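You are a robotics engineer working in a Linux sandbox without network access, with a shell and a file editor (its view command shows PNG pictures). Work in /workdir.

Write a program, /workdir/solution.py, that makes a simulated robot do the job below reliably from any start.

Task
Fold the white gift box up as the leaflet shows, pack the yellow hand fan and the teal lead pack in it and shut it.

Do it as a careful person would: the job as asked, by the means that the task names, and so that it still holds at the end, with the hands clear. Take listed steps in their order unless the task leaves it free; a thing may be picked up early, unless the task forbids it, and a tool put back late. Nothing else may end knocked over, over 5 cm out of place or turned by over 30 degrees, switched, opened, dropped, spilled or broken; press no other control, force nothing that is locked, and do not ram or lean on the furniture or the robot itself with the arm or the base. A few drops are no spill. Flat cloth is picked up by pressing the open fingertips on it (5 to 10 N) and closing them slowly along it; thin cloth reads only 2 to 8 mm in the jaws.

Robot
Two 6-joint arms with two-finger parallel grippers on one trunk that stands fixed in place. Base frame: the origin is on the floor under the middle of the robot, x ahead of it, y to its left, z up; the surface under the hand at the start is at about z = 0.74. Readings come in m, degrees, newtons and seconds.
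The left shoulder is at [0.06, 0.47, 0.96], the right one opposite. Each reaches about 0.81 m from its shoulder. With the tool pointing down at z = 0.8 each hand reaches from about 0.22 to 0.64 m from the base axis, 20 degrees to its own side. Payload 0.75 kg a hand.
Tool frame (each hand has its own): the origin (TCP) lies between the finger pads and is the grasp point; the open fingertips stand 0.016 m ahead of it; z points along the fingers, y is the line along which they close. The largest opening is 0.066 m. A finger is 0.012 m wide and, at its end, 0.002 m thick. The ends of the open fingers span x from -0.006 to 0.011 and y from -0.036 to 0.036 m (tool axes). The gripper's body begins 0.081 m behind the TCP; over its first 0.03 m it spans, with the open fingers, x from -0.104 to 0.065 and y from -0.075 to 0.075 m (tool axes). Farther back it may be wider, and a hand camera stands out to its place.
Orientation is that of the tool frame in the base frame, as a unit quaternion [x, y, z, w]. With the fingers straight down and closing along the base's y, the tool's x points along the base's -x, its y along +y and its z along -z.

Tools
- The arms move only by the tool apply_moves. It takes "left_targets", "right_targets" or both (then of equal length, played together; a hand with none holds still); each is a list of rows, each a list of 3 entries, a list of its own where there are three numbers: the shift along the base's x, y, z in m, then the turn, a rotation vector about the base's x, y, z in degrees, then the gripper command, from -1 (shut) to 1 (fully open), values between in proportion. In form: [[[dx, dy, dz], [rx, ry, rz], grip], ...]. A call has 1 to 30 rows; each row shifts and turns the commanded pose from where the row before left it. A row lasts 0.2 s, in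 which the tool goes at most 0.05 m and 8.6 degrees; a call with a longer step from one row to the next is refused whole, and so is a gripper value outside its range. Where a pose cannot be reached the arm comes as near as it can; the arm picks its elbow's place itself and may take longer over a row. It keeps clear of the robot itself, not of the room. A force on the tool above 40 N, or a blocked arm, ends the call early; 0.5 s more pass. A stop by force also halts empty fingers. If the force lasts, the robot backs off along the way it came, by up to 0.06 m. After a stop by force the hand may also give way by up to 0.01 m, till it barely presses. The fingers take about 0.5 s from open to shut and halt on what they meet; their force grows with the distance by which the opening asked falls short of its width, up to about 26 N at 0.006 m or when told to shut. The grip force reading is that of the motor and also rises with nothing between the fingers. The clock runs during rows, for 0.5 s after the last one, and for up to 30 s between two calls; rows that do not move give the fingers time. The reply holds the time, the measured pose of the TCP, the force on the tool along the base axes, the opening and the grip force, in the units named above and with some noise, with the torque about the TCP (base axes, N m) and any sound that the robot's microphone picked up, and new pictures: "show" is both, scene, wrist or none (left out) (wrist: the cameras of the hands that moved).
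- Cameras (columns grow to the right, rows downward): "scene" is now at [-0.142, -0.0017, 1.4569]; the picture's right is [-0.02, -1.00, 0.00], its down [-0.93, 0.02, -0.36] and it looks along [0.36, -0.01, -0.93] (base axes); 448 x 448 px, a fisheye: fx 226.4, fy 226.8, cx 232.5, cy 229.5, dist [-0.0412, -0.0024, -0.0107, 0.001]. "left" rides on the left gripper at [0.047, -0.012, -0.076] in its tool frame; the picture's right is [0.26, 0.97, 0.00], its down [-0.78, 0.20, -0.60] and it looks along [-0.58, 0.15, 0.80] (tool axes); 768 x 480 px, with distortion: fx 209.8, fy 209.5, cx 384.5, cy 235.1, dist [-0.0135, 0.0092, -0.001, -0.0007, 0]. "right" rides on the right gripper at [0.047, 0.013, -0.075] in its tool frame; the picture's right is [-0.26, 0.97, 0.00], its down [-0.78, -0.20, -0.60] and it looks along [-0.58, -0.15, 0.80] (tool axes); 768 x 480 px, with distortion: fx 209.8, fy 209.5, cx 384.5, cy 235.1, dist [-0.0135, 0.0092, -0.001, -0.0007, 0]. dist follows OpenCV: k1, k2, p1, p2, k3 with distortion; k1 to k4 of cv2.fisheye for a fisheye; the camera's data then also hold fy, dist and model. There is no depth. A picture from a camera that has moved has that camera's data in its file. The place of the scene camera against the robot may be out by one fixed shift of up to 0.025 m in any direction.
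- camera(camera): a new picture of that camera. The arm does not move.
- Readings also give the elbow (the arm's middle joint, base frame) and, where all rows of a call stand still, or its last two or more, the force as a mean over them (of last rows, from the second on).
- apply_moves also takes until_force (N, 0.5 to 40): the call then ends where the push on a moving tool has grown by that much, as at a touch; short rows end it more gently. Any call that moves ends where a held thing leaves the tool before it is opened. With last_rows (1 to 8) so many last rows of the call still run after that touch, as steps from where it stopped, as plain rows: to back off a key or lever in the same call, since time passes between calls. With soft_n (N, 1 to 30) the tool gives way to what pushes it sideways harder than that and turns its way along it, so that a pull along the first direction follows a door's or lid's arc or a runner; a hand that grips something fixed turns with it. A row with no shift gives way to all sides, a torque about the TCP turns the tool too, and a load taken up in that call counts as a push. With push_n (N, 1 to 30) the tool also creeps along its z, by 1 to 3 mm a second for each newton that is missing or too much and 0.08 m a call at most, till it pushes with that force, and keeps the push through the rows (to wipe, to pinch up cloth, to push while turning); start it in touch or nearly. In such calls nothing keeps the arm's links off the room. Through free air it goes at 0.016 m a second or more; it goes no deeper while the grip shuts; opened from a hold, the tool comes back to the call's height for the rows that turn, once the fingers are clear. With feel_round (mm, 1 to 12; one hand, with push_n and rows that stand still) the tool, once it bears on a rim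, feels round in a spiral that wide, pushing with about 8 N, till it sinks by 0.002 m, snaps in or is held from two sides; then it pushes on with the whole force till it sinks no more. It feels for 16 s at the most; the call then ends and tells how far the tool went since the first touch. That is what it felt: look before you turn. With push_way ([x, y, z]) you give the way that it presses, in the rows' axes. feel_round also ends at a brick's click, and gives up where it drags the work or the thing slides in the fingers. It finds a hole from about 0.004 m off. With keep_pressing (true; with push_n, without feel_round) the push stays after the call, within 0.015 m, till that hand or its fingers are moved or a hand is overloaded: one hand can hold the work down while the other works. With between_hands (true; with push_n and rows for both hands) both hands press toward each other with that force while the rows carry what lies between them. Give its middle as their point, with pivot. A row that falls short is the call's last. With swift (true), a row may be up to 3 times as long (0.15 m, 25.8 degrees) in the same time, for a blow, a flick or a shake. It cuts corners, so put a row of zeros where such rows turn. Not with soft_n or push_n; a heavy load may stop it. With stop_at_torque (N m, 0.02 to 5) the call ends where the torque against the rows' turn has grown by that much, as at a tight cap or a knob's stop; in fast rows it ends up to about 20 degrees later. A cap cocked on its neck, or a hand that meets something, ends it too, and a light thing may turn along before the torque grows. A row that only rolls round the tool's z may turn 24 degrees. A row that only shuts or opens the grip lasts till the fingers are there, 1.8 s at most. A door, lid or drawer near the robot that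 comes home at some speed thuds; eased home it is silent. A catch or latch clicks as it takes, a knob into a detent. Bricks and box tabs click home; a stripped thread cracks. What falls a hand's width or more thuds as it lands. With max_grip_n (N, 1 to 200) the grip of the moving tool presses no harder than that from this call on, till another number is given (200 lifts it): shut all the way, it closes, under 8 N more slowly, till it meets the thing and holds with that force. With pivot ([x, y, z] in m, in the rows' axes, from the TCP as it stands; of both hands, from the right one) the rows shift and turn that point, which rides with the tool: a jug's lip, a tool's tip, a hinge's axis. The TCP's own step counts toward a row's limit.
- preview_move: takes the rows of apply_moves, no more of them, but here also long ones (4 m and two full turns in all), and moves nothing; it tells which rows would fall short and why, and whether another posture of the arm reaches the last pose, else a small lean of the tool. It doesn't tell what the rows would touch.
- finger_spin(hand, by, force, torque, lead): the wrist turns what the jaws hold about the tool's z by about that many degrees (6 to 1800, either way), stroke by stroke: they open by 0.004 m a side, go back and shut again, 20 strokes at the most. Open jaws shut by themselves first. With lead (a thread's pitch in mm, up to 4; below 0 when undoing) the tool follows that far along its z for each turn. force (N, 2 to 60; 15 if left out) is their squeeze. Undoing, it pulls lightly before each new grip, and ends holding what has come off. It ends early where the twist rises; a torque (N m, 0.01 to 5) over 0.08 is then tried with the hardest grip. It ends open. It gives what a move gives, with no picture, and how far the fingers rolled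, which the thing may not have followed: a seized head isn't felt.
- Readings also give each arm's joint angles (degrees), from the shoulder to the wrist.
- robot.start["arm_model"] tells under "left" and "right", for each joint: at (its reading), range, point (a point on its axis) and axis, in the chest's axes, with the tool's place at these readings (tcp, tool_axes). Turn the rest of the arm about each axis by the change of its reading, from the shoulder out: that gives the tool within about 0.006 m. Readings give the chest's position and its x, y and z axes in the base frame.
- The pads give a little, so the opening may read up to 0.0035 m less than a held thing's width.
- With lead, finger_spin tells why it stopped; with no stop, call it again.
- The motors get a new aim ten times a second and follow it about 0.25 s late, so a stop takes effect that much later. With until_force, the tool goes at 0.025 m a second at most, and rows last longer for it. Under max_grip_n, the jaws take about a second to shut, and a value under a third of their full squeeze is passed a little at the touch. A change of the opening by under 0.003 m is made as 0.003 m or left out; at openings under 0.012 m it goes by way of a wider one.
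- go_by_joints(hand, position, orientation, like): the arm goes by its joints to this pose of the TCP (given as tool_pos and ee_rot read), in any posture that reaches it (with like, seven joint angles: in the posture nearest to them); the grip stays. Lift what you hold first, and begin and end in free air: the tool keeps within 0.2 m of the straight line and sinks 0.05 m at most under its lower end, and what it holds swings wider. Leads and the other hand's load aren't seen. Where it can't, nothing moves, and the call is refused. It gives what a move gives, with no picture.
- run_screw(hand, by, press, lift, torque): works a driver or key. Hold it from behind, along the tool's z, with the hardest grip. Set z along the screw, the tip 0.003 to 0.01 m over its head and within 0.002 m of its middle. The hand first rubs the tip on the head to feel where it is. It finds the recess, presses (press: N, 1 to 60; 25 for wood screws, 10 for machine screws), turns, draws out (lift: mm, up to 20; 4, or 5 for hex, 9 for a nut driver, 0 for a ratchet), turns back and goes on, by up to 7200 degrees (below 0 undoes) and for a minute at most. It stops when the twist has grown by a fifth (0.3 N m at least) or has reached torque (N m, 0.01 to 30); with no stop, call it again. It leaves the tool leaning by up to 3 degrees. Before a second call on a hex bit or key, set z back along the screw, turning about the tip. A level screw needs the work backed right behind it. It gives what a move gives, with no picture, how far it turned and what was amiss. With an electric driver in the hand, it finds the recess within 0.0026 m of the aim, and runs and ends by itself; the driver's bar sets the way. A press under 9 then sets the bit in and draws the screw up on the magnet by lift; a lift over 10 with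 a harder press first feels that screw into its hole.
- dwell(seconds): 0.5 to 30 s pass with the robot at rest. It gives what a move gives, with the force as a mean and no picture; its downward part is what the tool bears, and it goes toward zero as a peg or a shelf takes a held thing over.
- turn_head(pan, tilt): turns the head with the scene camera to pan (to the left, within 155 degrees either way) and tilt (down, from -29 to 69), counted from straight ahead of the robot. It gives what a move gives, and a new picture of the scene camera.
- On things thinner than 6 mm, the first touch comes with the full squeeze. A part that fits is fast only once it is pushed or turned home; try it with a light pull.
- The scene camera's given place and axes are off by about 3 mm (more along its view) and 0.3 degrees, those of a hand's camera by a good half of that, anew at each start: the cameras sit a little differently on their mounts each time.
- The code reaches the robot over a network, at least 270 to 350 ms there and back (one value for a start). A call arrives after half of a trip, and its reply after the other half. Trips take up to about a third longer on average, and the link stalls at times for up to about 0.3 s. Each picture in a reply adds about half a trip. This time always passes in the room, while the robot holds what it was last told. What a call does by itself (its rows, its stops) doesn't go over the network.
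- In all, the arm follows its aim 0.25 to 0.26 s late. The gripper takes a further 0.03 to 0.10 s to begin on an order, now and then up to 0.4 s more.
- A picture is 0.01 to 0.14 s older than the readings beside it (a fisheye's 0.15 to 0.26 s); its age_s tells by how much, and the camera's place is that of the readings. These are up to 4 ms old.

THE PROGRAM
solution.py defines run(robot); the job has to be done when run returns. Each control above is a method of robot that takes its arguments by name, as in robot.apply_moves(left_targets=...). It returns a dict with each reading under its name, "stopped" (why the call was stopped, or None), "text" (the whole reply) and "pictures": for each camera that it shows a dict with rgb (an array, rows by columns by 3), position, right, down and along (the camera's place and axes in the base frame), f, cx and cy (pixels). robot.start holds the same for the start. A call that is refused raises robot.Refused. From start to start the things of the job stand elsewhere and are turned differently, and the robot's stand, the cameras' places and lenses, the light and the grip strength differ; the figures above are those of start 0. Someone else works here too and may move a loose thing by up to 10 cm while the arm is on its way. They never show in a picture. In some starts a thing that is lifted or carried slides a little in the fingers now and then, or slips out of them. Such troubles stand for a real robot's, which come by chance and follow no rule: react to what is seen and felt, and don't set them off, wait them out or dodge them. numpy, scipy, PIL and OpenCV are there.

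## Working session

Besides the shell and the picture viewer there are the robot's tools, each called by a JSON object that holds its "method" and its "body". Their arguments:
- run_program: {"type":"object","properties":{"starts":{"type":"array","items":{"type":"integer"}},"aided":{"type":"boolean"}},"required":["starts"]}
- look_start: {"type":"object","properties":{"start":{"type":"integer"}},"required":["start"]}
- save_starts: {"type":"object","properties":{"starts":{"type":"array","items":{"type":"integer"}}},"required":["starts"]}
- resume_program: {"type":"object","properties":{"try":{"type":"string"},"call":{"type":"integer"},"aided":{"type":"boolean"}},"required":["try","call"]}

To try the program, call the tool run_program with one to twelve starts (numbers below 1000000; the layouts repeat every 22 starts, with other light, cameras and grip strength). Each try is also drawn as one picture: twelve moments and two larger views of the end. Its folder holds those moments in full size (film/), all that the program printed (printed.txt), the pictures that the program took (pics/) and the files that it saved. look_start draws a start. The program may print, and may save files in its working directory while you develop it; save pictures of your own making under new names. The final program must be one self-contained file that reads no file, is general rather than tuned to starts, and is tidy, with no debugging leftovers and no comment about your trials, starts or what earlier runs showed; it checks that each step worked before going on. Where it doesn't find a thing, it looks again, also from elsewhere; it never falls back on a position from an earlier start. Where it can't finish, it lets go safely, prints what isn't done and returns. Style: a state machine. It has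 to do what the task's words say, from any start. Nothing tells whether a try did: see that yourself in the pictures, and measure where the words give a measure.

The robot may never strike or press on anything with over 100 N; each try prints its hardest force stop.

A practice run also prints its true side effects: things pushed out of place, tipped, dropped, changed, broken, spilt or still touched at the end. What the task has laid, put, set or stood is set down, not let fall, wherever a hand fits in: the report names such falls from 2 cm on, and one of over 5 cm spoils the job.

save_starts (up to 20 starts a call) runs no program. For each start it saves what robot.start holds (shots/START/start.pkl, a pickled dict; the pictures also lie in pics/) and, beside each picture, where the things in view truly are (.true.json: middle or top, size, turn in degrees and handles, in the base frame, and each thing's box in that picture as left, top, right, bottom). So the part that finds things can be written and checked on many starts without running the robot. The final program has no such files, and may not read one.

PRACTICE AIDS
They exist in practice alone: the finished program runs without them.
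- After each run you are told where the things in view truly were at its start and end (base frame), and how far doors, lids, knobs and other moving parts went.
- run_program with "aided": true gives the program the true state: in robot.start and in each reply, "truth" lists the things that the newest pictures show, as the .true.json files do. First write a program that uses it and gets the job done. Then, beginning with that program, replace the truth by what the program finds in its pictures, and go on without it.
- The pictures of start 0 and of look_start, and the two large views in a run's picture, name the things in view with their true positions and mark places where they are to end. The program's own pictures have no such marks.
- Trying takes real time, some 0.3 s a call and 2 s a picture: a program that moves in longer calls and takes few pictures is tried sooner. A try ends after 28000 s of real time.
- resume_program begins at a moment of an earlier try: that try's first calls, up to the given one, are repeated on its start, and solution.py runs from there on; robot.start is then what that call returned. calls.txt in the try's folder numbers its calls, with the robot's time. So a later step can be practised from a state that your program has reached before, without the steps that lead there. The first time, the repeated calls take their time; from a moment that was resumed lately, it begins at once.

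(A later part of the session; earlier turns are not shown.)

```bash
cd /workdir; ./mr b1
```

```text
(no output)
```

{"method": "run_program", "body": {"starts": [99,100,102,42,39,47,104,105,106,107,108,109], "aided": true}}

```text
start 99: the program ran to its end; ended at 827 s after 358 calls; force stops 0; side effects: none; picture: runs/086_start99/film.png
truly, at the start (base frame, m): white gift box middle [0.291, 0.08, 0.741], turned -77.0 degrees; yellow hand fan middle [0.433, 0.377, 0.774], turned 113.0 degrees; white gift box inside top [0.295, 0.081, 0.742], turned -77.0 degrees; teal lead pack middle [0.486, -0.211, 0.751], turned 34.0 degrees; white gift box left back ear middle [0.346, 0.236, 0.741], turned to 0.0 degrees (shut 90.0, open 0.0); white gift box left lid wing middle [0.435, 0.256, 0.741], turned to 0.0 degrees (shut 90.0, open 0.0); white gift box left outer wall middle [0.255, 0.232, 0.741], turned to -0.0 degrees (shut 90.0, open 0.0); white gift box back wall middle [0.38, 0.101, 0.741], turned to -0.0 degrees (shut 90.0, open 0.0); white gift box left wall top middle [0.246, 0.27, 0.741], turned to 0.0 degrees (shut 90.0, open 0.0); white gift box right outer wall middle [0.327, -0.072, 0.741], turned to -0.0 degrees (shut 90.0, open 0.0); white gift box right front ear middle [0.236, -0.077, 0.741], turned to -0.0 degrees (shut 90.0, open 0.0); white gift box lid middle [0.467, 0.121, 0.741], turned to -0.0 degrees (shut 90.0, open 0.0); white gift box right wall top middle [0.336, -0.111, 0.741], turned to 0.0 degrees (shut 90.0, open 0.0); white gift box left inner wall middle [0.237, 0.309, 0.741], turned to 0.0 degrees (shut 90.0, open 0.0); white gift box right back ear middle [0.41, -0.036, 0.741], turned to 0.0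 degrees (shut 90.0, open 0.0); white gift box front wall middle [0.203, 0.059, 0.741], turned to -0.0 degrees (shut 90.0, open 0.0)
truly, at the end (base frame, m): white gift box right wall top middle [0.376, -0.119, 0.816], turned to 96.8 degrees (shut 90.0, open 0.0); white gift box left wall top middle [0.372, 0.114, 0.816], turned to 88.3 degrees (shut 90.0, open 0.0); white gift box right lid wing middle [0.377, -0.111, 0.786], turned to 92.7 degrees (shut 90.0, open 0.0); white gift box right outer wall middle [0.376, -0.121, 0.779], turned to 89.7 degrees (shut 90.0, open 0.0); white gift box right inner wall middle [0.376, -0.116, 0.779], turned to 82.6 degrees (shut 90.0, open 0.0); white gift box left lid wing middle [0.374, 0.106, 0.786], turned to 93.8 degrees (shut 90.0, open 0.0); white gift box left outer wall middle [0.372, 0.116, 0.779], turned to 89.7 degrees (shut 90.0, open 0.0); white gift box left inner wall middle [0.372, 0.111, 0.779], turned to 91.2 degrees (shut 90.0, open 0.0); white gift box lid middle [0.374, -0.002, 0.814], turned to 91.5 degrees (shut 90.0, open 0.0); white gift box back wall middle [0.427, -0.001, 0.779], turned to 90.8 degrees (shut 90.0, open 0.0); white gift box front wall middle [0.32, -0.003, 0.778], turned to 89.3 degrees (shut 90.0, open 0.0); white gift box tuck flap middle [0.322, -0.003, 0.777], turned to 88.2 degrees (shut 90.0, open 0.0); gift box leaflet middle [0.712, 0.063, 0.873], turned -92.0 degrees; manual carton middle [0.7, -0.45, 0.795], turned -88.0 degrees
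truly, parts that move: white gift box left back ear turns from 90 (shut) to 0 (open) degrees: 0 at the start, -76.2 to 151.5 on the way, 89.5 at the end; white gift box left lid wing turns from 90 (shut) to 0 (open) degrees: 0 at the start, 0 to 172 on the way, 93.8 at the end; white gift box left outer wall turns from 90 (shut) to 0 (open) degrees: -0 at the start, -0 to 90.3 on the way, 89.7 at the end; white gift box back wall turns from 90 (shut) to 0 (open) degrees: -0 at the start, -0 to 165.7 on the way, 90.8 at the end; white gift box left wall top turns from 90 (shut) to 0 (open) degrees: 0 at the start, -1.8 to 93.4 on the way, 88.3 at the end; white gift box right outer wall turns from 90 (shut) to 0 (open) degrees: -0 at the start, -0.5 to 90.3 on the way, 89.7 at the end; white gift box right front ear turns from 90 (shut) to 0 (open) degrees: -0 at the start, -75.3 to 162 on the way, 89.5 at the end; white gift box lid turns from 90 (shut) to 0 (open) degrees: -0 at the start, -140 to 91.5 on the way, 91.5 at the end
Done: the box is folded, packed and shut.
n358 real 757 (374, -2, 1.0, 0) lid=92

start 100: the program ran to its end; ended at 746 s after 334 calls; force stops 0; side effects: none; picture: runs/086_start100/film.png
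truly, at the start (base frame, m): white gift box middle [0.318, 0.058, 0.741], turned -96.0 degrees; yellow hand fan middle [0.437, 0.383, 0.774], turned 13.0 degrees; white gift box inside top [0.322, 0.058, 0.742], turned -96.0 degrees; teal lead pack middle [0.57, -0.195, 0.751], turned 61.0 degrees; white gift box left back ear middle [0.42, 0.188, 0.741], turned to 0.0 degrees (shut 90.0, open 0.0); white gift box left outer wall middle [0.333, 0.213, 0.741], turned to -0.0 degrees (shut 90.0, open 0.0); white gift box left wall top middle [0.337, 0.253, 0.741], turned to 0.0 degrees (shut 90.0, open 0.0); white gift box left inner wall middle [0.341, 0.292, 0.741], turned to 0.0 degrees (shut 90.0, open 0.0); white gift box left lid wing middle [0.511, 0.178, 0.741], turned to 0.0 degrees (shut 90.0, open 0.0); white gift box left front ear middle [0.243, 0.206, 0.741], turned to -0.0 degrees (shut 90.0, open 0.0); white gift box back wall middle [0.408, 0.049, 0.741], turned to -0.0 degrees (shut 90.0, open 0.0); white gift box lid middle [0.498, 0.04, 0.741], turned to -0.0 degrees (shut 90.0, open 0.0); white gift box front wall middle [0.228, 0.067, 0.741], turned to -0.0 degrees (shut 90.0, open 0.0); white gift box tuck flap middle [0.584, 0.032, 0.741], turned to -0.0 degrees (shut 90.0, open 0.0); white gift box right back ear middle [0.393, -0.09, 0.741], turned to 0.0 degrees (shut 90.0, open 0.0); gift box leaflet middle [0.757, 0.068, 0.873], turned -89.0 degrees
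truly, at the end (base frame, m): white gift box right wall top middle [0.369, -0.13, 0.816], turned to 96.8 degrees (shut 90.0, open 0.0); white gift box left wall top middle [0.365, 0.102, 0.816], turned to 88.3 degrees (shut 90.0, open 0.0); white gift box right lid wing middle [0.37, -0.122, 0.786], turned to 94.4 degrees (shut 90.0, open 0.0); white gift box right outer wall middle [0.369, -0.133, 0.779], turned to 89.7 degrees (shut 90.0, open 0.0); white gift box right inner wall middle [0.369, -0.128, 0.779], turned to 82.7 degrees (shut 90.0, open 0.0); white gift box left outer wall middle [0.365, 0.104, 0.779], turned to 89.7 degrees (shut 90.0, open 0.0); white gift box left inner wall middle [0.365, 0.099, 0.779], turned to 91.2 degrees (shut 90.0, open 0.0); white gift box lid middle [0.367, -0.014, 0.814], turned to 91.3 degrees (shut 90.0, open 0.0); white gift box back wall middle [0.42, -0.013, 0.779], turned to 91.0 degrees (shut 90.0, open 0.0); white gift box front wall middle [0.313, -0.015, 0.778], turned to 89.3 degrees (shut 90.0, open 0.0); white gift box tuck flap middle [0.315, -0.015, 0.777], turned to 88.4 degrees (shut 90.0, open 0.0); gift box leaflet middle [0.757, 0.068, 0.873], turned -89.0 degrees
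truly, parts that move: white gift box left back ear turns from 90 (shut) to 0 (open) degrees: 0 at the start, -68.1 to 155.3 on the way, 89.5 at the end; white gift box left outer wall turns from 90 (shut) to 0 (open) degrees: -0 at the start, -0.2 to 90.3 on the way, 89.7 at the end; white gift box left wall top turns from 90 (shut) to 0 (open) degrees: 0 at the start, -3.4 to 97.5 on the way, 88.3 at the end; white gift box left inner wall turns from 90 (shut) to 0 (open) degrees: 0 at the start, -0.1 to 108.3 on the way, 91.2 at the end; white gift box left lid wing turns from 90 (shut) to 0 (open) degrees: 0 at the start, 0 to 172 on the way, 91.8 at the end; white gift box left front ear turns from 90 (shut) to 0 (open) degrees: -0 at the start, -75.3 to 161 on the way, 89.5 at the end; white gift box back wall turns from 90 (shut) to 0 (open) degrees: -0 at the start, -0 to 163.5 on the way, 91 at the end; white gift box lid turns from 90 (shut) to 0 (open) degrees: -0 at the start, -140 to 91.3 on the way, 91.3 at the end
Done: the box is folded, packed and shut.
n334 real 692 (367, -14, 1.0, 0) lid=91

start 102: the program ran to its end; ended at 791 s after 358 calls; force stops 1, the hardest at 40 N; side effects: none; picture: runs/086_start102/film.png
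truly, at the start (base frame, m): white gift box middle [0.254, 0.021, 0.741], turned -85.0 degrees; yellow hand fan middle [0.25, 0.371, 0.774], turned 147.0 degrees; white gift box inside top [0.258, 0.022, 0.742], turned -85.0 degrees; teal lead pack middle [0.374, -0.389, 0.751], turned -11.0 degrees; white gift box right back ear middle [0.355, -0.11, 0.741], turned to 0.0 degrees (shut 90.0, open 0.0); white gift box right outer wall middle [0.268, -0.134, 0.741], turned to -0.0 degrees (shut 90.0, open 0.0); white gift box right wall top middle [0.271, -0.174, 0.741], turned to 0.0 degrees (shut 90.0, open 0.0); white gift box right inner wall middle [0.275, -0.213, 0.741], turned to 0.0 degrees (shut 90.0, open 0.0); white gift box right lid wing middle [0.446, -0.1, 0.741], turned to 0.0 degrees (shut 90.0, open 0.0); white gift box right front ear middle [0.177, -0.125, 0.741], turned to -0.0 degrees (shut 90.0, open 0.0); white gift box back wall middle [0.345, 0.029, 0.741], turned to -0.0 degrees (shut 90.0, open 0.0); white gift box left outer wall middle [0.24, 0.177, 0.741], turned to -0.0 degrees (shut 90.0, open 0.0); white gift box left back ear middle [0.331, 0.168, 0.741], turned to 0.0 degrees (shut 90.0, open 0.0); white gift box lid middle [0.434, 0.037, 0.741], turned to -0.0 degrees (shut 90.0, open 0.0); white gift box left wall top middle [0.237, 0.217, 0.741], turned to 0.0 degrees (shut 90.0, open 0.0); white gift box left front ear middle [0.153, 0.153, 0.741], turned to -0.0 degrees (shut 90.0, open 0.0)
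truly, at the end (base frame, m): white gift box middle [0.378, -0.002, 0.741], turned -89.0 degrees; white gift box left wall top middle [0.376, 0.114, 0.816], turned to 87.9 degrees (shut 90.0, open 0.0); white gift box right wall top middle [0.38, -0.118, 0.816], turned to 88.6 degrees (shut 90.0, open 0.0); white gift box left lid wing middle [0.378, 0.106, 0.786], turned to 94.2 degrees (shut 90.0, open 0.0); white gift box left outer wall middle [0.376, 0.117, 0.779], turned to 89.7 degrees (shut 90.0, open 0.0); white gift box right lid wing middle [0.381, -0.111, 0.786], turned to 91.9 degrees (shut 90.0, open 0.0); white gift box left inner wall middle [0.376, 0.112, 0.779], turned to 91.5 degrees (shut 90.0, open 0.0); white gift box right outer wall middle [0.38, -0.12, 0.779], turned to 89.7 degrees (shut 90.0, open 0.0); white gift box right inner wall middle [0.38, -0.115, 0.779], turned to 90.9 degrees (shut 90.0, open 0.0); white gift box lid middle [0.378, -0.002, 0.814], turned to 91.5 degrees (shut 90.0, open 0.0); white gift box back wall middle [0.431, -0.001, 0.779], turned to 90.8 degrees (shut 90.0, open 0.0); white gift box front wall middle [0.324, -0.003, 0.778], turned to 89.4 degrees (shut 90.0, open 0.0); white gift box tuck flap middle [0.326, -0.003, 0.777], turned to 88.2 degrees (shut 90.0, open 0.0); gift box leaflet middle [0.713, -0.028, 0.873], turned -93.0 degrees
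truly, parts that move: white gift box right back ear turns from 90 (shut) to 0 (open) degrees: 0 at the start, -72.5 to 155.6 on the way, 89.5 at the end; white gift box right outer wall turns from 90 (shut) to 0 (open) degrees: -0 at the start, -0.6 to 90.3 on the way, 89.7 at the end; white gift box right wall top turns from 90 (shut) to 0 (open) degrees: 0 at the start, -3.7 to 97.1 on the way, 88.6 at the end; white gift box right inner wall turns from 90 (shut) to 0 (open) degrees: 0 at the start, -1 to 107.6 on the way, 90.9 at the end; white gift box right lid wing turns from 90 (shut) to 0 (open) degrees: 0 at the start, 0 to 172 on the way, 91.9 at the end; white gift box right front ear turns from 90 (shut) to 0 (open) degrees: -0 at the start, -74.3 to 159.9 on the way, 89.5 at the end; white gift box back wall turns from 90 (shut) to 0 (open) degrees: -0 at the start, -0 to 164.7 on the way, 90.8 at the end; white gift box left outer wall turns from 90 (shut) to 0 (open) degrees: -0 at the start, -0.1 to 90.3 on the way, 89.7 at the end
Done: the box is folded, packed and shut.
n358 real 749 (378, -2, 1.0, 0) lid=92

start 42: the program ran to its end; ended at 800 s after 348 calls; force stops 0; side effects: none; picture: runs/086_start42/film.png
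truly, at the start (base frame, m): white gift box middle [0.282, -0.07, 0.741], turned -114.0 degrees; yellow hand fan middle [0.406, 0.406, 0.774], turned -71.0 degrees; white gift box inside top [0.285, -0.072, 0.742], turned -114.0 degrees; teal lead pack middle [0.278, -0.391, 0.751], turned -70.0 degrees; white gift box left wall top middle [0.361, 0.109, 0.741], turned to 0.0 degrees (shut 90.0, open 0.0); white gift box left inner wall middle [0.377, 0.145, 0.741], turned to 0.0 degrees (shut 90.0, open 0.0); white gift box left outer wall middle [0.345, 0.073, 0.741], turned to -0.0 degrees (shut 90.0, open 0.0); white gift box left front ear middle [0.257, 0.094, 0.741], turned to -0.0 degrees (shut 90.0, open 0.0); white gift box left back ear middle [0.42, 0.022, 0.741], turned to 0.0 degrees (shut 90.0, open 0.0); white gift box back wall middle [0.365, -0.107, 0.741], turned to -0.0 degrees (shut 90.0, open 0.0); white gift box right back ear middle [0.307, -0.234, 0.741], turned to 0.0 degrees (shut 90.0, open 0.0); white gift box right outer wall middle [0.219, -0.213, 0.741], turned to -0.0 degrees (shut 90.0, open 0.0); white gift box lid middle [0.447, -0.143, 0.741], turned to -0.0 degrees (shut 90.0, open 0.0); white gift box right lid wing middle [0.391, -0.27, 0.741], turned to 0.0 degrees (shut 90.0, open 0.0); white gift box right wall top middle [0.202, -0.249, 0.741], turned to 0.0 degrees (shut 90.0, open 0.0); white gift box front wall middle [0.199, -0.033, 0.741], turned to -0.0 degrees (shut 90.0, open 0.0)
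truly, at the end (base frame, m): white gift box right wall top middle [0.388, -0.113, 0.816], turned to 96.8 degrees (shut 90.0, open 0.0); white gift box left wall top middle [0.388, 0.12, 0.816], turned to 87.4 degrees (shut 90.0, open 0.0); white gift box right lid wing middle [0.389, -0.106, 0.786], turned to 91.5 degrees (shut 90.0, open 0.0); white gift box left lid wing middle [0.389, 0.111, 0.786], turned to 95.8 degrees (shut 90.0, open 0.0); white gift box right outer wall middle [0.388, -0.115, 0.779], turned to 89.7 degrees (shut 90.0, open 0.0); white gift box left outer wall middle [0.388, 0.122, 0.779], turned to 89.7 degrees (shut 90.0, open 0.0); white gift box right inner wall middle [0.388, -0.11, 0.779], turned to 82.7 degrees (shut 90.0, open 0.0); white gift box left inner wall middle [0.388, 0.117, 0.779], turned to 92.0 degrees (shut 90.0, open 0.0); white gift box lid middle [0.388, 0.003, 0.814], turned to 91.4 degrees (shut 90.0, open 0.0); white gift box back wall middle [0.441, 0.004, 0.779], turned to 90.8 degrees (shut 90.0, open 0.0); white gift box front wall middle [0.334, 0.003, 0.778], turned to 89.4 degrees (shut 90.0, open 0.0); white gift box tuck flap middle [0.336, 0.003, 0.777], turned to 88.2 degrees (shut 90.0, open 0.0); gift box leaflet middle [0.71, 0.029, 0.873], turned -92.0 degrees
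truly, parts that move: white gift box left wall top turns from 90 (shut) to 0 (open) degrees: 0 at the start, -1.8 to 93.4 on the way, 87.4 at the end; white gift box left inner wall turns from 90 (shut) to 0 (open) degrees: 0 at the start, 0 to 106.7 on the way, 92 at the end; white gift box left outer wall turns from 90 (shut) to 0 (open) degrees: -0 at the start, -0.5 to 90.3 on the way, 89.7 at the end; white gift box left front ear turns from 90 (shut) to 0 (open) degrees: -0 at the start, -75.5 to 167.8 on the way, 89.5 at the end; white gift box left back ear turns from 90 (shut) to 0 (open) degrees: 0 at the start, -72.3 to 152.4 on the way, 89.5 at the end; white gift box back wall turns from 90 (shut) to 0 (open) degrees: -0 at the start, -0 to 164.7 on the way, 90.8 at the end; white gift box right back ear turns from 90 (shut) to 0 (open) degrees: 0 at the start, -72.3 to 156.2 on the way, 89.5 at the end; white gift box right outer wall turns from 90 (shut) to 0 (open) degrees: -0 at the start, -0 to 90.3 on the way, 89.7 at the end
Done: the box is folded, packed and shut.
n348 real 748 (388, 3, 0.0, 0) lid=91

start 39: the program ran to its end; ended at 820 s after 360 calls; force stops 1, the hardest at 40 N; side effects: none; picture: runs/086_start39/film.png
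truly, at the start (base frame, m): white gift box middle [0.281, 0.018, 0.741], turned -100.0 degrees; yellow hand fan middle [0.514, 0.338, 0.774], turned -45.0 degrees; white gift box inside top [0.285, 0.018, 0.742], turned -100.0 degrees; teal lead pack middle [0.49, -0.233, 0.751], turned 69.0 degrees; white gift box right back ear middle [0.345, -0.134, 0.741], turned to 0.0 degrees (shut 90.0, open 0.0); white gift box right outer wall middle [0.254, -0.135, 0.741], turned to -0.0 degrees (shut 90.0, open 0.0); white gift box left wall top middle [0.314, 0.211, 0.741], turned to 0.0 degrees (shut 90.0, open 0.0); white gift box left back ear middle [0.393, 0.141, 0.741], turned to 0.0 degrees (shut 90.0, open 0.0); white gift box left outer wall middle [0.307, 0.172, 0.741], turned to -0.0 degrees (shut 90.0, open 0.0); white gift box left inner wall middle [0.321, 0.25, 0.741], turned to 0.0 degrees (shut 90.0, open 0.0); white gift box right lid wing middle [0.436, -0.149, 0.741], turned to 0.0 degrees (shut 90.0, open 0.0); white gift box back wall middle [0.371, 0.003, 0.741], turned to -0.0 degrees (shut 90.0, open 0.0); white gift box right wall top middle [0.248, -0.175, 0.741], turned to 0.0 degrees (shut 90.0, open 0.0); white gift box right inner wall middle [0.241, -0.213, 0.741], turned to 0.0 degrees (shut 90.0, open 0.0); white gift box lid middle [0.459, -0.012, 0.741], turned to -0.0 degrees (shut 90.0, open 0.0); white gift box left lid wing middle [0.483, 0.124, 0.741], turned to 0.0 degrees (shut 90.0, open 0.0)
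truly, at the end (base frame, m): white gift box middle [0.382, -0.006, 0.741], turned -90.0 degrees; white gift box right wall top middle [0.382, -0.122, 0.816], turned to 92.3 degrees (shut 90.0, open 0.0); white gift box left wall top middle [0.383, 0.11, 0.816], turned to 86.4 degrees (shut 90.0, open 0.0); white gift box right lid wing middle [0.383, -0.114, 0.786], turned to 93.7 degrees (shut 90.0, open 0.0); white gift box right outer wall middle [0.382, -0.125, 0.779], turned to 89.7 degrees (shut 90.0, open 0.0); white gift box left lid wing middle [0.384, 0.103, 0.786], turned to 90.5 degrees (shut 90.0, open 0.0); white gift box right inner wall middle [0.382, -0.12, 0.779], turned to 87.9 degrees (shut 90.0, open 0.0); white gift box left outer wall middle [0.383, 0.112, 0.779], turned to 89.7 degrees (shut 90.0, open 0.0); white gift box left inner wall middle [0.383, 0.107, 0.779], turned to 93.0 degrees (shut 90.0, open 0.0); white gift box lid middle [0.383, -0.006, 0.814], turned to 91.5 degrees (shut 90.0, open 0.0); white gift box back wall middle [0.435, -0.006, 0.779], turned to 90.8 degrees (shut 90.0, open 0.0); white gift box front wall middle [0.329, -0.006, 0.778], turned to 89.4 degrees (shut 90.0, open 0.0); white gift box tuck flap middle [0.331, -0.006, 0.777], turned to 88.2 degrees (shut 90.0, open 0.0); gift box leaflet middle [0.715, 0.006, 0.873], turned -92.0 degrees
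truly, parts that move: white gift box right back ear turns from 90 (shut) to 0 (open) degrees: 0 at the start, -74.1 to 154.4 on the way, 89.5 at the end; white gift box right outer wall turns from 90 (shut) to 0 (open) degrees: -0 at the start, -0 to 90.3 on the way, 89.7 at the end; white gift box left wall top turns from 90 (shut) to 0 (open) degrees: 0 at the start, 0 to 90.3 on the way, 86.4 at the end; white gift box left back ear turns from 90 (shut) to 0 (open) degrees: 0 at the start, -74.1 to 152.6 on the way, 89.5 at the end; white gift box left outer wall turns from 90 (shut) to 0 (open) degrees: -0 at the start, -0.5 to 90 on the way, 89.7 at the end; white gift box left inner wall turns from 90 (shut) to 0 (open) degrees: 0 at the start, 0 to 107.5 on the way, 93 at the end; white gift box right lid wing turns from 90 (shut) to 0 (open) degrees: 0 at the start, 0 to 172 on the way, 93.7 at the end; white gift box back wall turns from 90 (shut) to 0 (open) degrees: -0 at the start, -0 to 165.2 on the way, 90.8 at the end
Done: the box is folded, packed and shut.
n360 real 785 (382, -6, 0.0, 0) lid=92

start 47: the program ran to its end; ended at 827 s after 362 calls; force stops 0; side effects: none; picture: runs/086_start47/film.png
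truly, at the start (base frame, m): white gift box middle [0.331, 0.029, 0.741], turned -97.0 degrees; yellow hand fan middle [0.549, 0.343, 0.774], turned 13.0 degrees; white gift box inside top [0.335, 0.029, 0.742], turned -97.0 degrees; teal lead pack middle [0.421, -0.259, 0.751], turned 108.0 degrees; white gift box right outer wall middle [0.311, -0.125, 0.741], turned to -0.0 degrees (shut 90.0, open 0.0); white gift box right wall top middle [0.306, -0.165, 0.741], turned to 0.0 degrees (shut 90.0, open 0.0); white gift box right back ear middle [0.402, -0.121, 0.741], turned to 0.0 degrees (shut 90.0, open 0.0); white gift box right inner wall middle [0.301, -0.204, 0.741], turned to 0.0 degrees (shut 90.0, open 0.0); white gift box right front ear middle [0.225, -0.098, 0.741], turned to -0.0 degrees (shut 90.0, open 0.0); white gift box right lid wing middle [0.493, -0.131, 0.741], turned to 0.0 degrees (shut 90.0, open 0.0); white gift box back wall middle [0.422, 0.018, 0.741], turned to -0.0 degrees (shut 90.0, open 0.0); white gift box front wall middle [0.241, 0.041, 0.741], turned to -0.0 degrees (shut 90.0, open 0.0); white gift box lid middle [0.511, 0.006, 0.741], turned to -0.0 degrees (shut 90.0, open 0.0); white gift box tuck flap middle [0.597, -0.005, 0.741], turned to -0.0 degrees (shut 90.0, open 0.0); white gift box left back ear middle [0.438, 0.156, 0.741], turned to 0.0 degrees (shut 90.0, open 0.0); white gift box left outer wall middle [0.351, 0.184, 0.741], turned to -0.0 degrees (shut 90.0, open 0.0)
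truly, at the end (base frame, m): white gift box right wall top middle [0.379, -0.12, 0.816], turned to 96.6 degrees (shut 90.0, open 0.0); white gift box left wall top middle [0.38, 0.113, 0.816], turned to 88.4 degrees (shut 90.0, open 0.0); white gift box right lid wing middle [0.38, -0.11, 0.786], turned to 95.8 degrees (shut 90.0, open 0.0); white gift box right outer wall middle [0.379, -0.122, 0.779], turned to 89.7 degrees (shut 90.0, open 0.0); white gift box left lid wing middle [0.381, 0.107, 0.786], turned to 89.8 degrees (shut 90.0, open 0.0); white gift box right inner wall middle [0.379, -0.117, 0.779], turned to 82.9 degrees (shut 90.0, open 0.0); white gift box left outer wall middle [0.38, 0.115, 0.779], turned to 89.7 degrees (shut 90.0, open 0.0); white gift box left inner wall middle [0.38, 0.11, 0.779], turned to 91.0 degrees (shut 90.0, open 0.0); white gift box lid middle [0.379, -0.003, 0.814], turned to 91.5 degrees (shut 90.0, open 0.0); white gift box back wall middle [0.432, -0.003, 0.779], turned to 90.8 degrees (shut 90.0, open 0.0); white gift box front wall middle [0.325, -0.003, 0.778], turned to 89.4 degrees (shut 90.0, open 0.0); white gift box tuck flap middle [0.327, -0.003, 0.777], turned to 88.2 degrees (shut 90.0, open 0.0); gift box leaflet middle [0.761, 0.097, 0.873], turned -90.0 degrees; manual carton middle [0.75, -0.4, 0.795], turned -88.0 degrees
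truly, parts that move: white gift box right outer wall turns from 90 (shut) to 0 (open) degrees: -0 at the start, -0 to 90.4 on the way, 89.7 at the end; white gift box right wall top turns from 90 (shut) to 0 (open) degrees: 0 at the start, -3.6 to 98.7 on the way, 96.6 at the end; white gift box right back ear turns from 90 (shut) to 0 (open) degrees: 0 at the start, -74.1 to 149.9 on the way, 89.5 at the end; white gift box right inner wall turns from 90 (shut) to 0 (open) degrees: 0 at the start, -0.5 to 106.4 on the way, 82.9 at the end; white gift box right front ear turns from 90 (shut) to 0 (open) degrees: -0 at the start, -74.9 to 163.8 on the way, 89.5 at the end; white gift box right lid wing turns from 90 (shut) to 0 (open) degrees: 0 at the start, 0 to 169.7 on the way, 95.8 at the end; white gift box back wall turns from 90 (shut) to 0 (open) degrees: -0 at the start, -0 to 165.1 on the way, 90.8 at the end; white gift box front wall turns from 90 (shut) to 0 (open) degrees: -0 at the start, -0 to 163.5 on the way, 89.4 at the end
Done: the box is folded, packed and shut.
n362 real 768 (379, -3, 0.0, 0) lid=92

start 104: the program ran to its end; ended at 799 s after 345 calls; force stops 0; side effects: none; picture: runs/086_start104/film.png
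truly, at the start (base frame, m): white gift box middle [0.283, -0.063, 0.741], turned -94.0 degrees; yellow hand fan middle [0.38, 0.341, 0.774], turned -58.0 degrees; white gift box inside top [0.287, -0.063, 0.742], turned -94.0 degrees; teal lead pack middle [0.405, -0.329, 0.751], turned -14.0 degrees; white gift box right back ear middle [0.362, -0.208, 0.741], turned to 0.0 degrees (shut 90.0, open 0.0); white gift box right lid wing middle [0.454, -0.213, 0.741], turned to 0.0 degrees (shut 90.0, open 0.0); white gift box right outer wall middle [0.272, -0.218, 0.741], turned to -0.0 degrees (shut 90.0, open 0.0); white gift box back wall middle [0.374, -0.069, 0.741], turned to -0.0 degrees (shut 90.0, open 0.0); white gift box left back ear middle [0.381, 0.07, 0.741], turned to 0.0 degrees (shut 90.0, open 0.0); white gift box right wall top middle [0.269, -0.258, 0.741], turned to 0.0 degrees (shut 90.0, open 0.0); white gift box left outer wall middle [0.294, 0.093, 0.741], turned to -0.0 degrees (shut 90.0, open 0.0); white gift box left wall top middle [0.296, 0.133, 0.741], turned to 0.0 degrees (shut 90.0, open 0.0); white gift box left inner wall middle [0.299, 0.172, 0.741], turned to 0.0 degrees (shut 90.0, open 0.0); white gift box lid middle [0.463, -0.075, 0.741], turned to -0.0 degrees (shut 90.0, open 0.0); white gift box right inner wall middle [0.267, -0.297, 0.741], turned to 0.0 degrees (shut 90.0, open 0.0); white gift box left lid wing middle [0.473, 0.063, 0.741], turned to 0.0 degrees (shut 90.0, open 0.0)
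truly, at the end (base frame, m): white gift box middle [0.392, -0.004, 0.741], turned -93.0 degrees; white gift box left wall top middle [0.399, 0.112, 0.816], turned to 86.8 degrees (shut 90.0, open 0.0); white gift box right wall top middle [0.386, -0.12, 0.816], turned to 96.5 degrees (shut 90.0, open 0.0); white gift box left lid wing middle [0.4, 0.103, 0.786], turned to 94.7 degrees (shut 90.0, open 0.0); white gift box left outer wall middle [0.399, 0.114, 0.779], turned to 89.7 degrees (shut 90.0, open 0.0); white gift box left inner wall middle [0.399, 0.109, 0.779], turned to 92.6 degrees (shut 90.0, open 0.0); white gift box right lid wing middle [0.387, -0.112, 0.786], turned to 94.3 degrees (shut 90.0, open 0.0); white gift box right outer wall middle [0.386, -0.122, 0.779], turned to 89.7 degrees (shut 90.0, open 0.0); white gift box right inner wall middle [0.386, -0.117, 0.779], turned to 82.9 degrees (shut 90.0, open 0.0); white gift box lid middle [0.392, -0.004, 0.814], turned to 91.4 degrees (shut 90.0, open 0.0); white gift box back wall middle [0.445, -0.007, 0.779], turned to 90.9 degrees (shut 90.0, open 0.0); white gift box front wall middle [0.339, -0.001, 0.778], turned to 89.4 degrees (shut 90.0, open 0.0); white gift box tuck flap middle [0.341, -0.001, 0.777], turned to 88.3 degrees (shut 90.0, open 0.0); gift box leaflet middle [0.724, -0.032, 0.873], turned -90.0 degrees
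truly, parts that move: white gift box right back ear turns from 90 (shut) to 0 (open) degrees: 0 at the start, -77.4 to 149.8 on the way, 89.5 at the end; white gift box right lid wing turns from 90 (shut) to 0 (open) degrees: 0 at the start, 0 to 172 on the way, 94.3 at the end; white gift box right outer wall turns from 90 (shut) to 0 (open) degrees: -0 at the start, -0 to 90.3 on the way, 89.7 at the end; white gift box back wall turns from 90 (shut) to 0 (open) degrees: -0 at the start, -0 to 166.2 on the way, 90.9 at the end; white gift box left back ear turns from 90 (shut) to 0 (open) degrees: 0 at the start, -77.4 to 152.3 on the way, 89.5 at the end; white gift box right wall top turns from 90 (shut) to 0 (open) degrees: 0 at the start, -2.5 to 96.9 on the way, 96.5 at the end; white gift box left outer wall turns from 90 (shut) to 0 (open) degrees: -0 at the start, -0.2 to 90.3 on the way, 89.7 at the end; white gift box left wall top turns from 90 (shut) to 0 (open) degrees: 0 at the start, -3.4 to 92.5 on the way, 86.8 at the end
Done: the box is folded, packed and shut.
n345 real 740 (392, -4, -3.0, 0) lid=91

start 105: the program ran to its end; ended at 783 s after 349 calls; force stops 0; side effects: none; picture: runs/086_start105/film.png
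truly, at the start (base frame, m): white gift box middle [0.281, 0.018, 0.741], turned -100.0 degrees; yellow hand fan middle [0.514, 0.338, 0.774], turned -45.0 degrees; white gift box inside top [0.285, 0.018, 0.742], turned -100.0 degrees; teal lead pack middle [0.49, -0.234, 0.751], turned 69.0 degrees; white gift box right back ear middle [0.345, -0.135, 0.741], turned to 0.0 degrees (shut 90.0, open 0.0); white gift box back wall middle [0.371, 0.003, 0.741], turned to -0.0 degrees (shut 90.0, open 0.0); white gift box right outer wall middle [0.254, -0.135, 0.741], turned to -0.0 degrees (shut 90.0, open 0.0); white gift box right lid wing middle [0.436, -0.149, 0.741], turned to 0.0 degrees (shut 90.0, open 0.0); white gift box lid middle [0.459, -0.012, 0.741], turned to -0.0 degrees (shut 90.0, open 0.0); white gift box right wall top middle [0.248, -0.175, 0.741], turned to 0.0 degrees (shut 90.0, open 0.0); white gift box right inner wall middle [0.241, -0.213, 0.741], turned to 0.0 degrees (shut 90.0, open 0.0); white gift box right front ear middle [0.169, -0.104, 0.741], turned to -0.0 degrees (shut 90.0, open 0.0); white gift box front wall middle [0.192, 0.034, 0.741], turned to -0.0 degrees (shut 90.0, open 0.0); white gift box left wall top middle [0.314, 0.211, 0.741], turned to 0.0 degrees (shut 90.0, open 0.0); white gift box left inner wall middle [0.321, 0.25, 0.741], turned to 0.0 degrees (shut 90.0, open 0.0); white gift box left outer wall middle [0.307, 0.172, 0.741], turned to -0.0 degrees (shut 90.0, open 0.0)
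truly, at the end (base frame, m): white gift box middle [0.383, -0.003, 0.741], turned -91.0 degrees; white gift box left wall top middle [0.386, 0.113, 0.816], turned to 87.2 degrees (shut 90.0, open 0.0); white gift box right wall top middle [0.38, -0.12, 0.816], turned to 96.7 degrees (shut 90.0, open 0.0); white gift box left lid wing middle [0.387, 0.105, 0.786], turned to 92.3 degrees (shut 90.0, open 0.0); white gift box right lid wing middle [0.382, -0.111, 0.786], turned to 94.3 degrees (shut 90.0, open 0.0); white gift box left outer wall middle [0.386, 0.115, 0.779], turned to 89.7 degrees (shut 90.0, open 0.0); white gift box right outer wall middle [0.38, -0.122, 0.779], turned to 89.7 degrees (shut 90.0, open 0.0); white gift box left inner wall middle [0.385, 0.11, 0.779], turned to 92.2 degrees (shut 90.0, open 0.0); white gift box right inner wall middle [0.38, -0.117, 0.779], turned to 82.8 degrees (shut 90.0, open 0.0); white gift box lid middle [0.383, -0.003, 0.814], turned to 91.5 degrees (shut 90.0, open 0.0); white gift box back wall middle [0.436, -0.005, 0.779], turned to 90.8 degrees (shut 90.0, open 0.0); white gift box front wall middle [0.329, -0.002, 0.778], turned to 89.4 degrees (shut 90.0, open 0.0); gift box leaflet middle [0.715, 0.006, 0.873], turned -92.0 degrees
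truly, parts that move: white gift box right back ear turns from 90 (shut) to 0 (open) degrees: 0 at the start, -74.7 to 152.3 on the way, 89.5 at the end; white gift box back wall turns from 90 (shut) to 0 (open) degrees: -0 at the start, -0 to 165.3 on the way, 90.8 at the end; white gift box right outer wall turns from 90 (shut) to 0 (open) degrees: -0 at the start, -0 to 90.3 on the way, 89.7 at the end; white gift box right lid wing turns from 90 (shut) to 0 (open) degrees: 0 at the start, 0 to 172 on the way, 94.3 at the end; white gift box lid turns from 90 (shut) to 0 (open) degrees: -0 at the start, -140 to 91.5 on the way, 91.5 at the end; white gift box right wall top turns from 90 (shut) to 0 (open) degrees: 0 at the start, 0 to 100.2 on the way, 96.7 at the end; white gift box right inner wall turns from 90 (shut) to 0 (open) degrees: 0 at the start, 0 to 91.7 on the way, 82.8 at the end; white gift box right front ear turns from 90 (shut) to 0 (open) degrees: -0 at the start, -75 to 163.8 on the way, 89.5 at the end
Done: the box is folded, packed and shut.
n349 real 740 (383, -3, -1.0, 0) lid=92

start 106: the program ran to its end; ended at 843 s after 382 calls; force stops 3, the hardest at 41 N; side effects: none; picture: runs/086_start106/film.png
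truly, at the start (base frame, m): white gift box middle [0.287, -0.013, 0.741], turned -96.0 degrees; yellow hand fan middle [0.45, 0.432, 0.774], turned -149.0 degrees; white gift box inside top [0.291, -0.013, 0.742], turned -96.0 degrees; teal lead pack middle [0.424, -0.341, 0.751], turned 107.0 degrees; white gift box right back ear middle [0.36, -0.162, 0.741], turned to 0.0 degrees (shut 90.0, open 0.0); white gift box back wall middle [0.378, -0.023, 0.741], turned to -0.0 degrees (shut 90.0, open 0.0); white gift box right outer wall middle [0.27, -0.168, 0.741], turned to -0.0 degrees (shut 90.0, open 0.0); white gift box right wall top middle [0.265, -0.207, 0.741], turned to 0.0 degrees (shut 90.0, open 0.0); white gift box right lid wing middle [0.452, -0.171, 0.741], turned to 0.0 degrees (shut 90.0, open 0.0); white gift box lid middle [0.467, -0.033, 0.741], turned to -0.0 degrees (shut 90.0, open 0.0); white gift box right front ear middle [0.183, -0.142, 0.741], turned to -0.0 degrees (shut 90.0, open 0.0); white gift box right inner wall middle [0.261, -0.246, 0.741], turned to 0.0 degrees (shut 90.0, open 0.0); white gift box front wall middle [0.197, -0.003, 0.741], turned to -0.0 degrees (shut 90.0, open 0.0); white gift box left inner wall middle [0.314, 0.221, 0.741], turned to 0.0 degrees (shut 90.0, open 0.0); white gift box left wall top middle [0.31, 0.182, 0.741], turned to 0.0 degrees (shut 90.0, open 0.0); white gift box left back ear middle [0.392, 0.116, 0.741], turned to 0.0 degrees (shut 90.0, open 0.0)
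truly, at the end (base frame, m): white gift box right wall top middle [0.37, -0.115, 0.816], turned to 96.7 degrees (shut 90.0, open 0.0); white gift box left wall top middle [0.379, 0.117, 0.816], turned to 87.6 degrees (shut 90.0, open 0.0); white gift box right lid wing middle [0.371, -0.107, 0.786], turned to 95.2 degrees (shut 90.0, open 0.0); white gift box left lid wing middle [0.38, 0.109, 0.786], turned to 93.1 degrees (shut 90.0, open 0.0); white gift box right outer wall middle [0.37, -0.118, 0.779], turned to 89.7 degrees (shut 90.0, open 0.0); white gift box left outer wall middle [0.379, 0.119, 0.779], turned to 89.7 degrees (shut 90.0, open 0.0); white gift box right inner wall middle [0.37, -0.112, 0.779], turned to 82.8 degrees (shut 90.0, open 0.0); white gift box left inner wall middle [0.379, 0.114, 0.779], turned to 91.9 degrees (shut 90.0, open 0.0); white gift box lid middle [0.374, 0.001, 0.814], turned to 91.5 degrees (shut 90.0, open 0.0); white gift box back wall middle [0.427, -0.001, 0.779], turned to 90.8 degrees (shut 90.0, open 0.0); white gift box front wall middle [0.32, 0.003, 0.778], turned to 89.4 degrees (shut 90.0, open 0.0); white gift box tuck flap middle [0.323, 0.003, 0.777], turned to 88.2 degrees (shut 90.0, open 0.0); gift box leaflet middle [0.724, 0.039, 0.873], turned -90.0 degrees; manual carton middle [0.7, -0.45, 0.795], turned -88.0 degrees
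truly, parts that move: white gift box right back ear turns from 90 (shut) to 0 (open) degrees: 0 at the start, -75.4 to 152.4 on the way, 89.5 at the end; white gift box back wall turns from 90 (shut) to 0 (open) degrees: -0 at the start, -0 to 165.5 on the way, 90.8 at the end; white gift box right outer wall turns from 90 (shut) to 0 (open) degrees: -0 at the start, -0.1 to 90.3 on the way, 89.7 at the end; white gift box right wall top turns from 90 (shut) to 0 (open) degrees: 0 at the start, 0 to 103.2 on the way, 96.7 at the end; white gift box right lid wing turns from 90 (shut) to 0 (open) degrees: 0 at the start, 0 to 172 on the way, 95.2 at the end; white gift box lid turns from 90 (shut) to 0 (open) degrees: -0 at the start, -140 to 91.5 on the way, 91.5 at the end; white gift box right front ear turns from 90 (shut) to 0 (open) degrees: -0 at the start, -76.3 to 156.9 on the way, 89.5 at the end; white gift box right inner wall turns from 90 (shut) to 0 (open) degrees: 0 at the start, 0 to 106.9 on the way, 82.8 at the end
Trouble in "fold the left side": stopped in row 3 (left hand): the force on the tool passed its limit at 41 N (the readings are from after the stop); the commanded pose is now the measured one.
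Done: the box is folded, packed and shut.
n382 real 783 (374, 1, -2.0, 0) lid=92

start 107: the program ran to its end; ended at 759 s after 328 calls; force stops 0; side effects: none; picture: runs/086_start107/film.png
truly, at the start (base frame, m): white gift box middle [0.329, -0.056, 0.741], turned -66.0 degrees; yellow hand fan middle [0.431, 0.339, 0.774], turned 126.0 degrees; white gift box inside top [0.333, -0.054, 0.742], turned -66.0 degrees; teal lead pack middle [0.32, -0.406, 0.751], turned 152.0 degrees; white gift box right outer wall middle [0.394, -0.198, 0.741], turned to -0.0 degrees (shut 90.0, open 0.0); white gift box right wall top middle [0.41, -0.234, 0.741], turned to 0.0 degrees (shut 90.0, open 0.0); white gift box right inner wall middle [0.427, -0.27, 0.741], turned to 0.0 degrees (shut 90.0, open 0.0); white gift box right front ear middle [0.306, -0.22, 0.741], turned to -0.0 degrees (shut 90.0, open 0.0); white gift box right back ear middle [0.468, -0.146, 0.741], turned to 0.0 degrees (shut 90.0, open 0.0); white gift box left outer wall middle [0.265, 0.086, 0.741], turned to -0.0 degrees (shut 90.0, open 0.0); white gift box right lid wing middle [0.551, -0.107, 0.741], turned to 0.0 degrees (shut 90.0, open 0.0); white gift box left wall top middle [0.248, 0.122, 0.741], turned to 0.0 degrees (shut 90.0, open 0.0); white gift box left back ear middle [0.353, 0.108, 0.741], turned to 0.0 degrees (shut 90.0, open 0.0); white gift box front wall middle [0.247, -0.094, 0.741], turned to -0.0 degrees (shut 90.0, open 0.0); white gift box left front ear middle [0.19, 0.034, 0.741], turned to -0.0 degrees (shut 90.0, open 0.0); white gift box back wall middle [0.412, -0.018, 0.741], turned to -0.0 degrees (shut 90.0, open 0.0)
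truly, at the end (base frame, m): white gift box middle [0.391, 0.001, 0.741], turned -90.0 degrees; white gift box left wall top middle [0.39, 0.117, 0.816], turned to 87.4 degrees (shut 90.0, open 0.0); white gift box right wall top middle [0.392, -0.116, 0.816], turned to 91.4 degrees (shut 90.0, open 0.0); white gift box left lid wing middle [0.391, 0.11, 0.786], turned to 92.0 degrees (shut 90.0, open 0.0); white gift box left outer wall middle [0.39, 0.119, 0.779], turned to 89.7 degrees (shut 90.0, open 0.0); white gift box right lid wing middle [0.393, -0.107, 0.786], turned to 95.1 degrees (shut 90.0, open 0.0); white gift box right outer wall middle [0.392, -0.118, 0.779], turned to 89.7 degrees (shut 90.0, open 0.0); white gift box left inner wall middle [0.39, 0.114, 0.779], turned to 92.1 degrees (shut 90.0, open 0.0); white gift box right inner wall middle [0.392, -0.113, 0.779], turned to 88.1 degrees (shut 90.0, open 0.0); white gift box lid middle [0.391, 0.001, 0.814], turned to 91.4 degrees (shut 90.0, open 0.0); white gift box back wall middle [0.444, 0.001, 0.779], turned to 90.8 degrees (shut 90.0, open 0.0); white gift box front wall middle [0.337, 0.0, 0.778], turned to 89.4 degrees (shut 90.0, open 0.0); white gift box tuck flap middle [0.339, 0.0, 0.777], turned to 88.2 degrees (shut 90.0, open 0.0); gift box leaflet middle [0.77, 0.021, 0.873], turned -90.0 degrees
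truly, parts that move: white gift box right outer wall turns from 90 (shut) to 0 (open) degrees: -0 at the start, -0.5 to 90.3 on the way, 89.7 at the end; white gift box right wall top turns from 90 (shut) to 0 (open) degrees: 0 at the start, -1.2 to 92.1 on the way, 91.4 at the end; white gift box right inner wall turns from 90 (shut) to 0 (open) degrees: 0 at the start, 0 to 107.1 on the way, 88.1 at the end; white gift box right front ear turns from 90 (shut) to 0 (open) degrees: -0 at the start, -75.6 to 162.3 on the way, 89.5 at the end; white gift box right back ear turns from 90 (shut) to 0 (open) degrees: 0 at the start, -74.1 to 152.8 on the way, 89.5 at the end; white gift box left outer wall turns from 90 (shut) to 0 (open) degrees: -0 at the start, -0 to 90.3 on the way, 89.7 at the end; white gift box right lid wing turns from 90 (shut) to 0 (open) degrees: 0 at the start, 0 to 172 on the way, 95.1 at the end; white gift box left wall top turns from 90 (shut) to 0 (open) degrees: 0 at the start, -1 to 90.3 on the way, 87.4 at the end
Done: the box is folded, packed and shut.
n328 real 711 (391, 1, 0.0, 0) lid=91

start 108: the program ran to its end; ended at 883 s after 381 calls; force stops 0; side effects: none; picture: runs/086_start108/film.png
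truly, at the start (base frame, m): white gift box middle [0.282, -0.07, 0.741], turned -114.0 degrees; yellow hand fan middle [0.406, 0.406, 0.774], turned -71.0 degrees; white gift box inside top [0.285, -0.072, 0.742], turned -114.0 degrees; teal lead pack middle [0.278, -0.391, 0.751], turned -70.0 degrees; white gift box right lid wing middle [0.391, -0.27, 0.741], turned to 0.0 degrees (shut 90.0, open 0.0); white gift box right back ear middle [0.307, -0.234, 0.741], turned to 0.0 degrees (shut 90.0, open 0.0); white gift box lid middle [0.447, -0.143, 0.741], turned to -0.0 degrees (shut 90.0, open 0.0); white gift box back wall middle [0.365, -0.107, 0.741], turned to -0.0 degrees (shut 90.0, open 0.0); white gift box tuck flap middle [0.527, -0.179, 0.741], turned to -0.0 degrees (shut 90.0, open 0.0); white gift box right outer wall middle [0.219, -0.213, 0.741], turned to -0.0 degrees (shut 90.0, open 0.0); white gift box right wall top middle [0.202, -0.249, 0.741], turned to 0.0 degrees (shut 90.0, open 0.0); white gift box left front ear middle [0.257, 0.094, 0.741], turned to -0.0 degrees (shut 90.0, open 0.0); white gift box left outer wall middle [0.345, 0.073, 0.741], turned to -0.0 degrees (shut 90.0, open 0.0); white gift box right inner wall middle [0.186, -0.285, 0.741], turned to 0.0 degrees (shut 90.0, open 0.0); white gift box left wall top middle [0.361, 0.109, 0.741], turned to 0.0 degrees (shut 90.0, open 0.0); white gift box left inner wall middle [0.377, 0.145, 0.741], turned to 0.0 degrees (shut 90.0, open 0.0)
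truly, at the end (base frame, m): white gift box right wall top middle [0.378, -0.114, 0.816], turned to 96.7 degrees (shut 90.0, open 0.0); white gift box left wall top middle [0.375, 0.118, 0.816], turned to 87.2 degrees (shut 90.0, open 0.0); white gift box right lid wing middle [0.379, -0.107, 0.786], turned to 92.9 degrees (shut 90.0, open 0.0); white gift box left lid wing middle [0.376, 0.11, 0.786], turned to 93.2 degrees (shut 90.0, open 0.0); white gift box right outer wall middle [0.378, -0.117, 0.779], turned to 89.7 degrees (shut 90.0, open 0.0); white gift box left outer wall middle [0.375, 0.12, 0.779], turned to 89.7 degrees (shut 90.0, open 0.0); white gift box right inner wall middle [0.378, -0.112, 0.779], turned to 82.7 degrees (shut 90.0, open 0.0); white gift box left inner wall middle [0.375, 0.115, 0.779], turned to 92.3 degrees (shut 90.0, open 0.0); white gift box lid middle [0.376, 0.002, 0.814], turned to 91.5 degrees (shut 90.0, open 0.0); white gift box back wall middle [0.429, 0.003, 0.779], turned to 90.8 degrees (shut 90.0, open 0.0); white gift box front wall middle [0.322, 0.001, 0.778], turned to 89.4 degrees (shut 90.0, open 0.0); white gift box tuck flap middle [0.325, 0.001, 0.777], turned to 88.2 degrees (shut 90.0, open 0.0); gift box leaflet middle [0.711, 0.029, 0.873], turned -92.0 degrees
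truly, parts that move: white gift box right lid wing turns from 90 (shut) to 0 (open) degrees: 0 at the start, 0 to 172 on the way, 92.9 at the end; white gift box right back ear turns from 90 (shut) to 0 (open) degrees: 0 at the start, -72.3 to 154.7 on the way, 89.5 at the end; white gift box lid turns from 90 (shut) to 0 (open) degrees: -0 at the start, -140 to 91.5 on the way, 91.5 at the end; white gift box back wall turns from 90 (shut) to 0 (open) degrees: -0 at the start, -0 to 164.7 on the way, 90.8 at the end; white gift box tuck flap turns from 90 (shut) to 0 (open) degrees: -0 at the start, -0 to 129.2 on the way, 88.2 at the end; white gift box right outer wall turns from 90 (shut) to 0 (open) degrees: -0 at the start, -0 to 90.3 on the way, 89.7 at the end; white gift box right wall top turns from 90 (shut) to 0 (open) degrees: 0 at the start, -0.6 to 96.9 on the way, 96.7 at the end; white gift box left front ear turns from 90 (shut) to 0 (open) degrees: -0 at the start, -74.2 to 164.3 on the way, 89.5 at the end
Trouble in "press the lid shut": the lid has sprung open.
Done: the box is folded, packed and shut.
n381 real 856 (376, 2, 1.0, 0) lid=92

start 109: the program ran to its end; ended at 825 s after 354 calls; force stops 0; side effects: none; picture: runs/086_start109/film.png
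truly, at the start (base frame, m): white gift box middle [0.286, -0.005, 0.741], turned -113.0 degrees; yellow hand fan middle [0.313, 0.425, 0.774], turned 110.0 degrees; white gift box inside top [0.289, -0.007, 0.742], turned -113.0 degrees; teal lead pack middle [0.352, -0.41, 0.751], turned -48.0 degrees; white gift box left outer wall middle [0.347, 0.138, 0.741], turned to -0.0 degrees (shut 90.0, open 0.0); white gift box left wall top middle [0.362, 0.175, 0.741], turned to 0.0 degrees (shut 90.0, open 0.0); white gift box right back ear middle [0.313, -0.169, 0.741], turned to 0.0 degrees (shut 90.0, open 0.0); white gift box left front ear middle [0.258, 0.158, 0.741], turned to -0.0 degrees (shut 90.0, open 0.0); white gift box left back ear middle [0.422, 0.088, 0.741], turned to 0.0 degrees (shut 90.0, open 0.0); white gift box left inner wall middle [0.378, 0.211, 0.741], turned to 0.0 degrees (shut 90.0, open 0.0); white gift box back wall middle [0.369, -0.041, 0.741], turned to -0.0 degrees (shut 90.0, open 0.0); white gift box right outer wall middle [0.225, -0.149, 0.741], turned to -0.0 degrees (shut 90.0, open 0.0); white gift box right lid wing middle [0.398, -0.203, 0.741], turned to 0.0 degrees (shut 90.0, open 0.0); white gift box right wall top middle [0.209, -0.185, 0.741], turned to 0.0 degrees (shut 90.0, open 0.0); white gift box lid middle [0.452, -0.076, 0.741], turned to -0.0 degrees (shut 90.0, open 0.0); white gift box front wall middle [0.202, 0.03, 0.741], turned to -0.0 degrees (shut 90.0, open 0.0)
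truly, at the end (base frame, m): white gift box right wall top middle [0.373, -0.121, 0.816], turned to 94.2 degrees (shut 90.0, open 0.0); white gift box left wall top middle [0.377, 0.111, 0.816], turned to 88.0 degrees (shut 90.0, open 0.0); white gift box right lid wing middle [0.374, -0.112, 0.786], turned to 96.1 degrees (shut 90.0, open 0.0); white gift box right outer wall middle [0.373, -0.124, 0.779], turned to 89.7 degrees (shut 90.0, open 0.0); white gift box left lid wing middle [0.378, 0.105, 0.786], turned to 89.3 degrees (shut 90.0, open 0.0); white gift box right inner wall middle [0.373, -0.119, 0.779], turned to 85.4 degrees (shut 90.0, open 0.0); white gift box left outer wall middle [0.377, 0.113, 0.779], turned to 89.7 degrees (shut 90.0, open 0.0); white gift box left inner wall middle [0.377, 0.108, 0.779], turned to 91.5 degrees (shut 90.0, open 0.0); white gift box lid middle [0.375, -0.005, 0.814], turned to 91.4 degrees (shut 90.0, open 0.0); white gift box back wall middle [0.428, -0.006, 0.779], turned to 90.9 degrees (shut 90.0, open 0.0); white gift box front wall middle [0.321, -0.004, 0.778], turned to 89.4 degrees (shut 90.0, open 0.0); gift box leaflet middle [0.712, -0.01, 0.873], turned -90.0 degrees
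truly, parts that move: white gift box left outer wall turns from 90 (shut) to 0 (open) degrees: -0 at the start, -0.3 to 89.8 on the way, 89.7 at the end; white gift box left wall top turns from 90 (shut) to 0 (open) degrees: 0 at the start, -1.8 to 93.3 on the way, 88 at the end; white gift box right back ear turns from 90 (shut) to 0 (open) degrees: 0 at the start, -76.3 to 151.4 on the way, 89.5 at the end; white gift box left front ear turns from 90 (shut) to 0 (open) degrees: -0 at the start, -75.5 to 154.5 on the way, 89.5 at the end; white gift box left back ear turns from 90 (shut) to 0 (open) degrees: 0 at the start, -76.3 to 151.9 on the way, 89.5 at the end; white gift box left inner wall turns from 90 (shut) to 0 (open) degrees: 0 at the start, -0.2 to 107.1 on the way, 91.5 at the end; white gift box back wall turns from 90 (shut) to 0 (open) degrees: -0 at the start, -0 to 165.9 on the way, 90.9 at the end; white gift box right outer wall turns from 90 (shut) to 0 (open) degrees: -0 at the start, -0.1 to 90.4 on the way, 89.7 at the end
Done: the box is folded, packed and shut.
n354 real 772 (375, -5, -1.0, 0) lid=91
```

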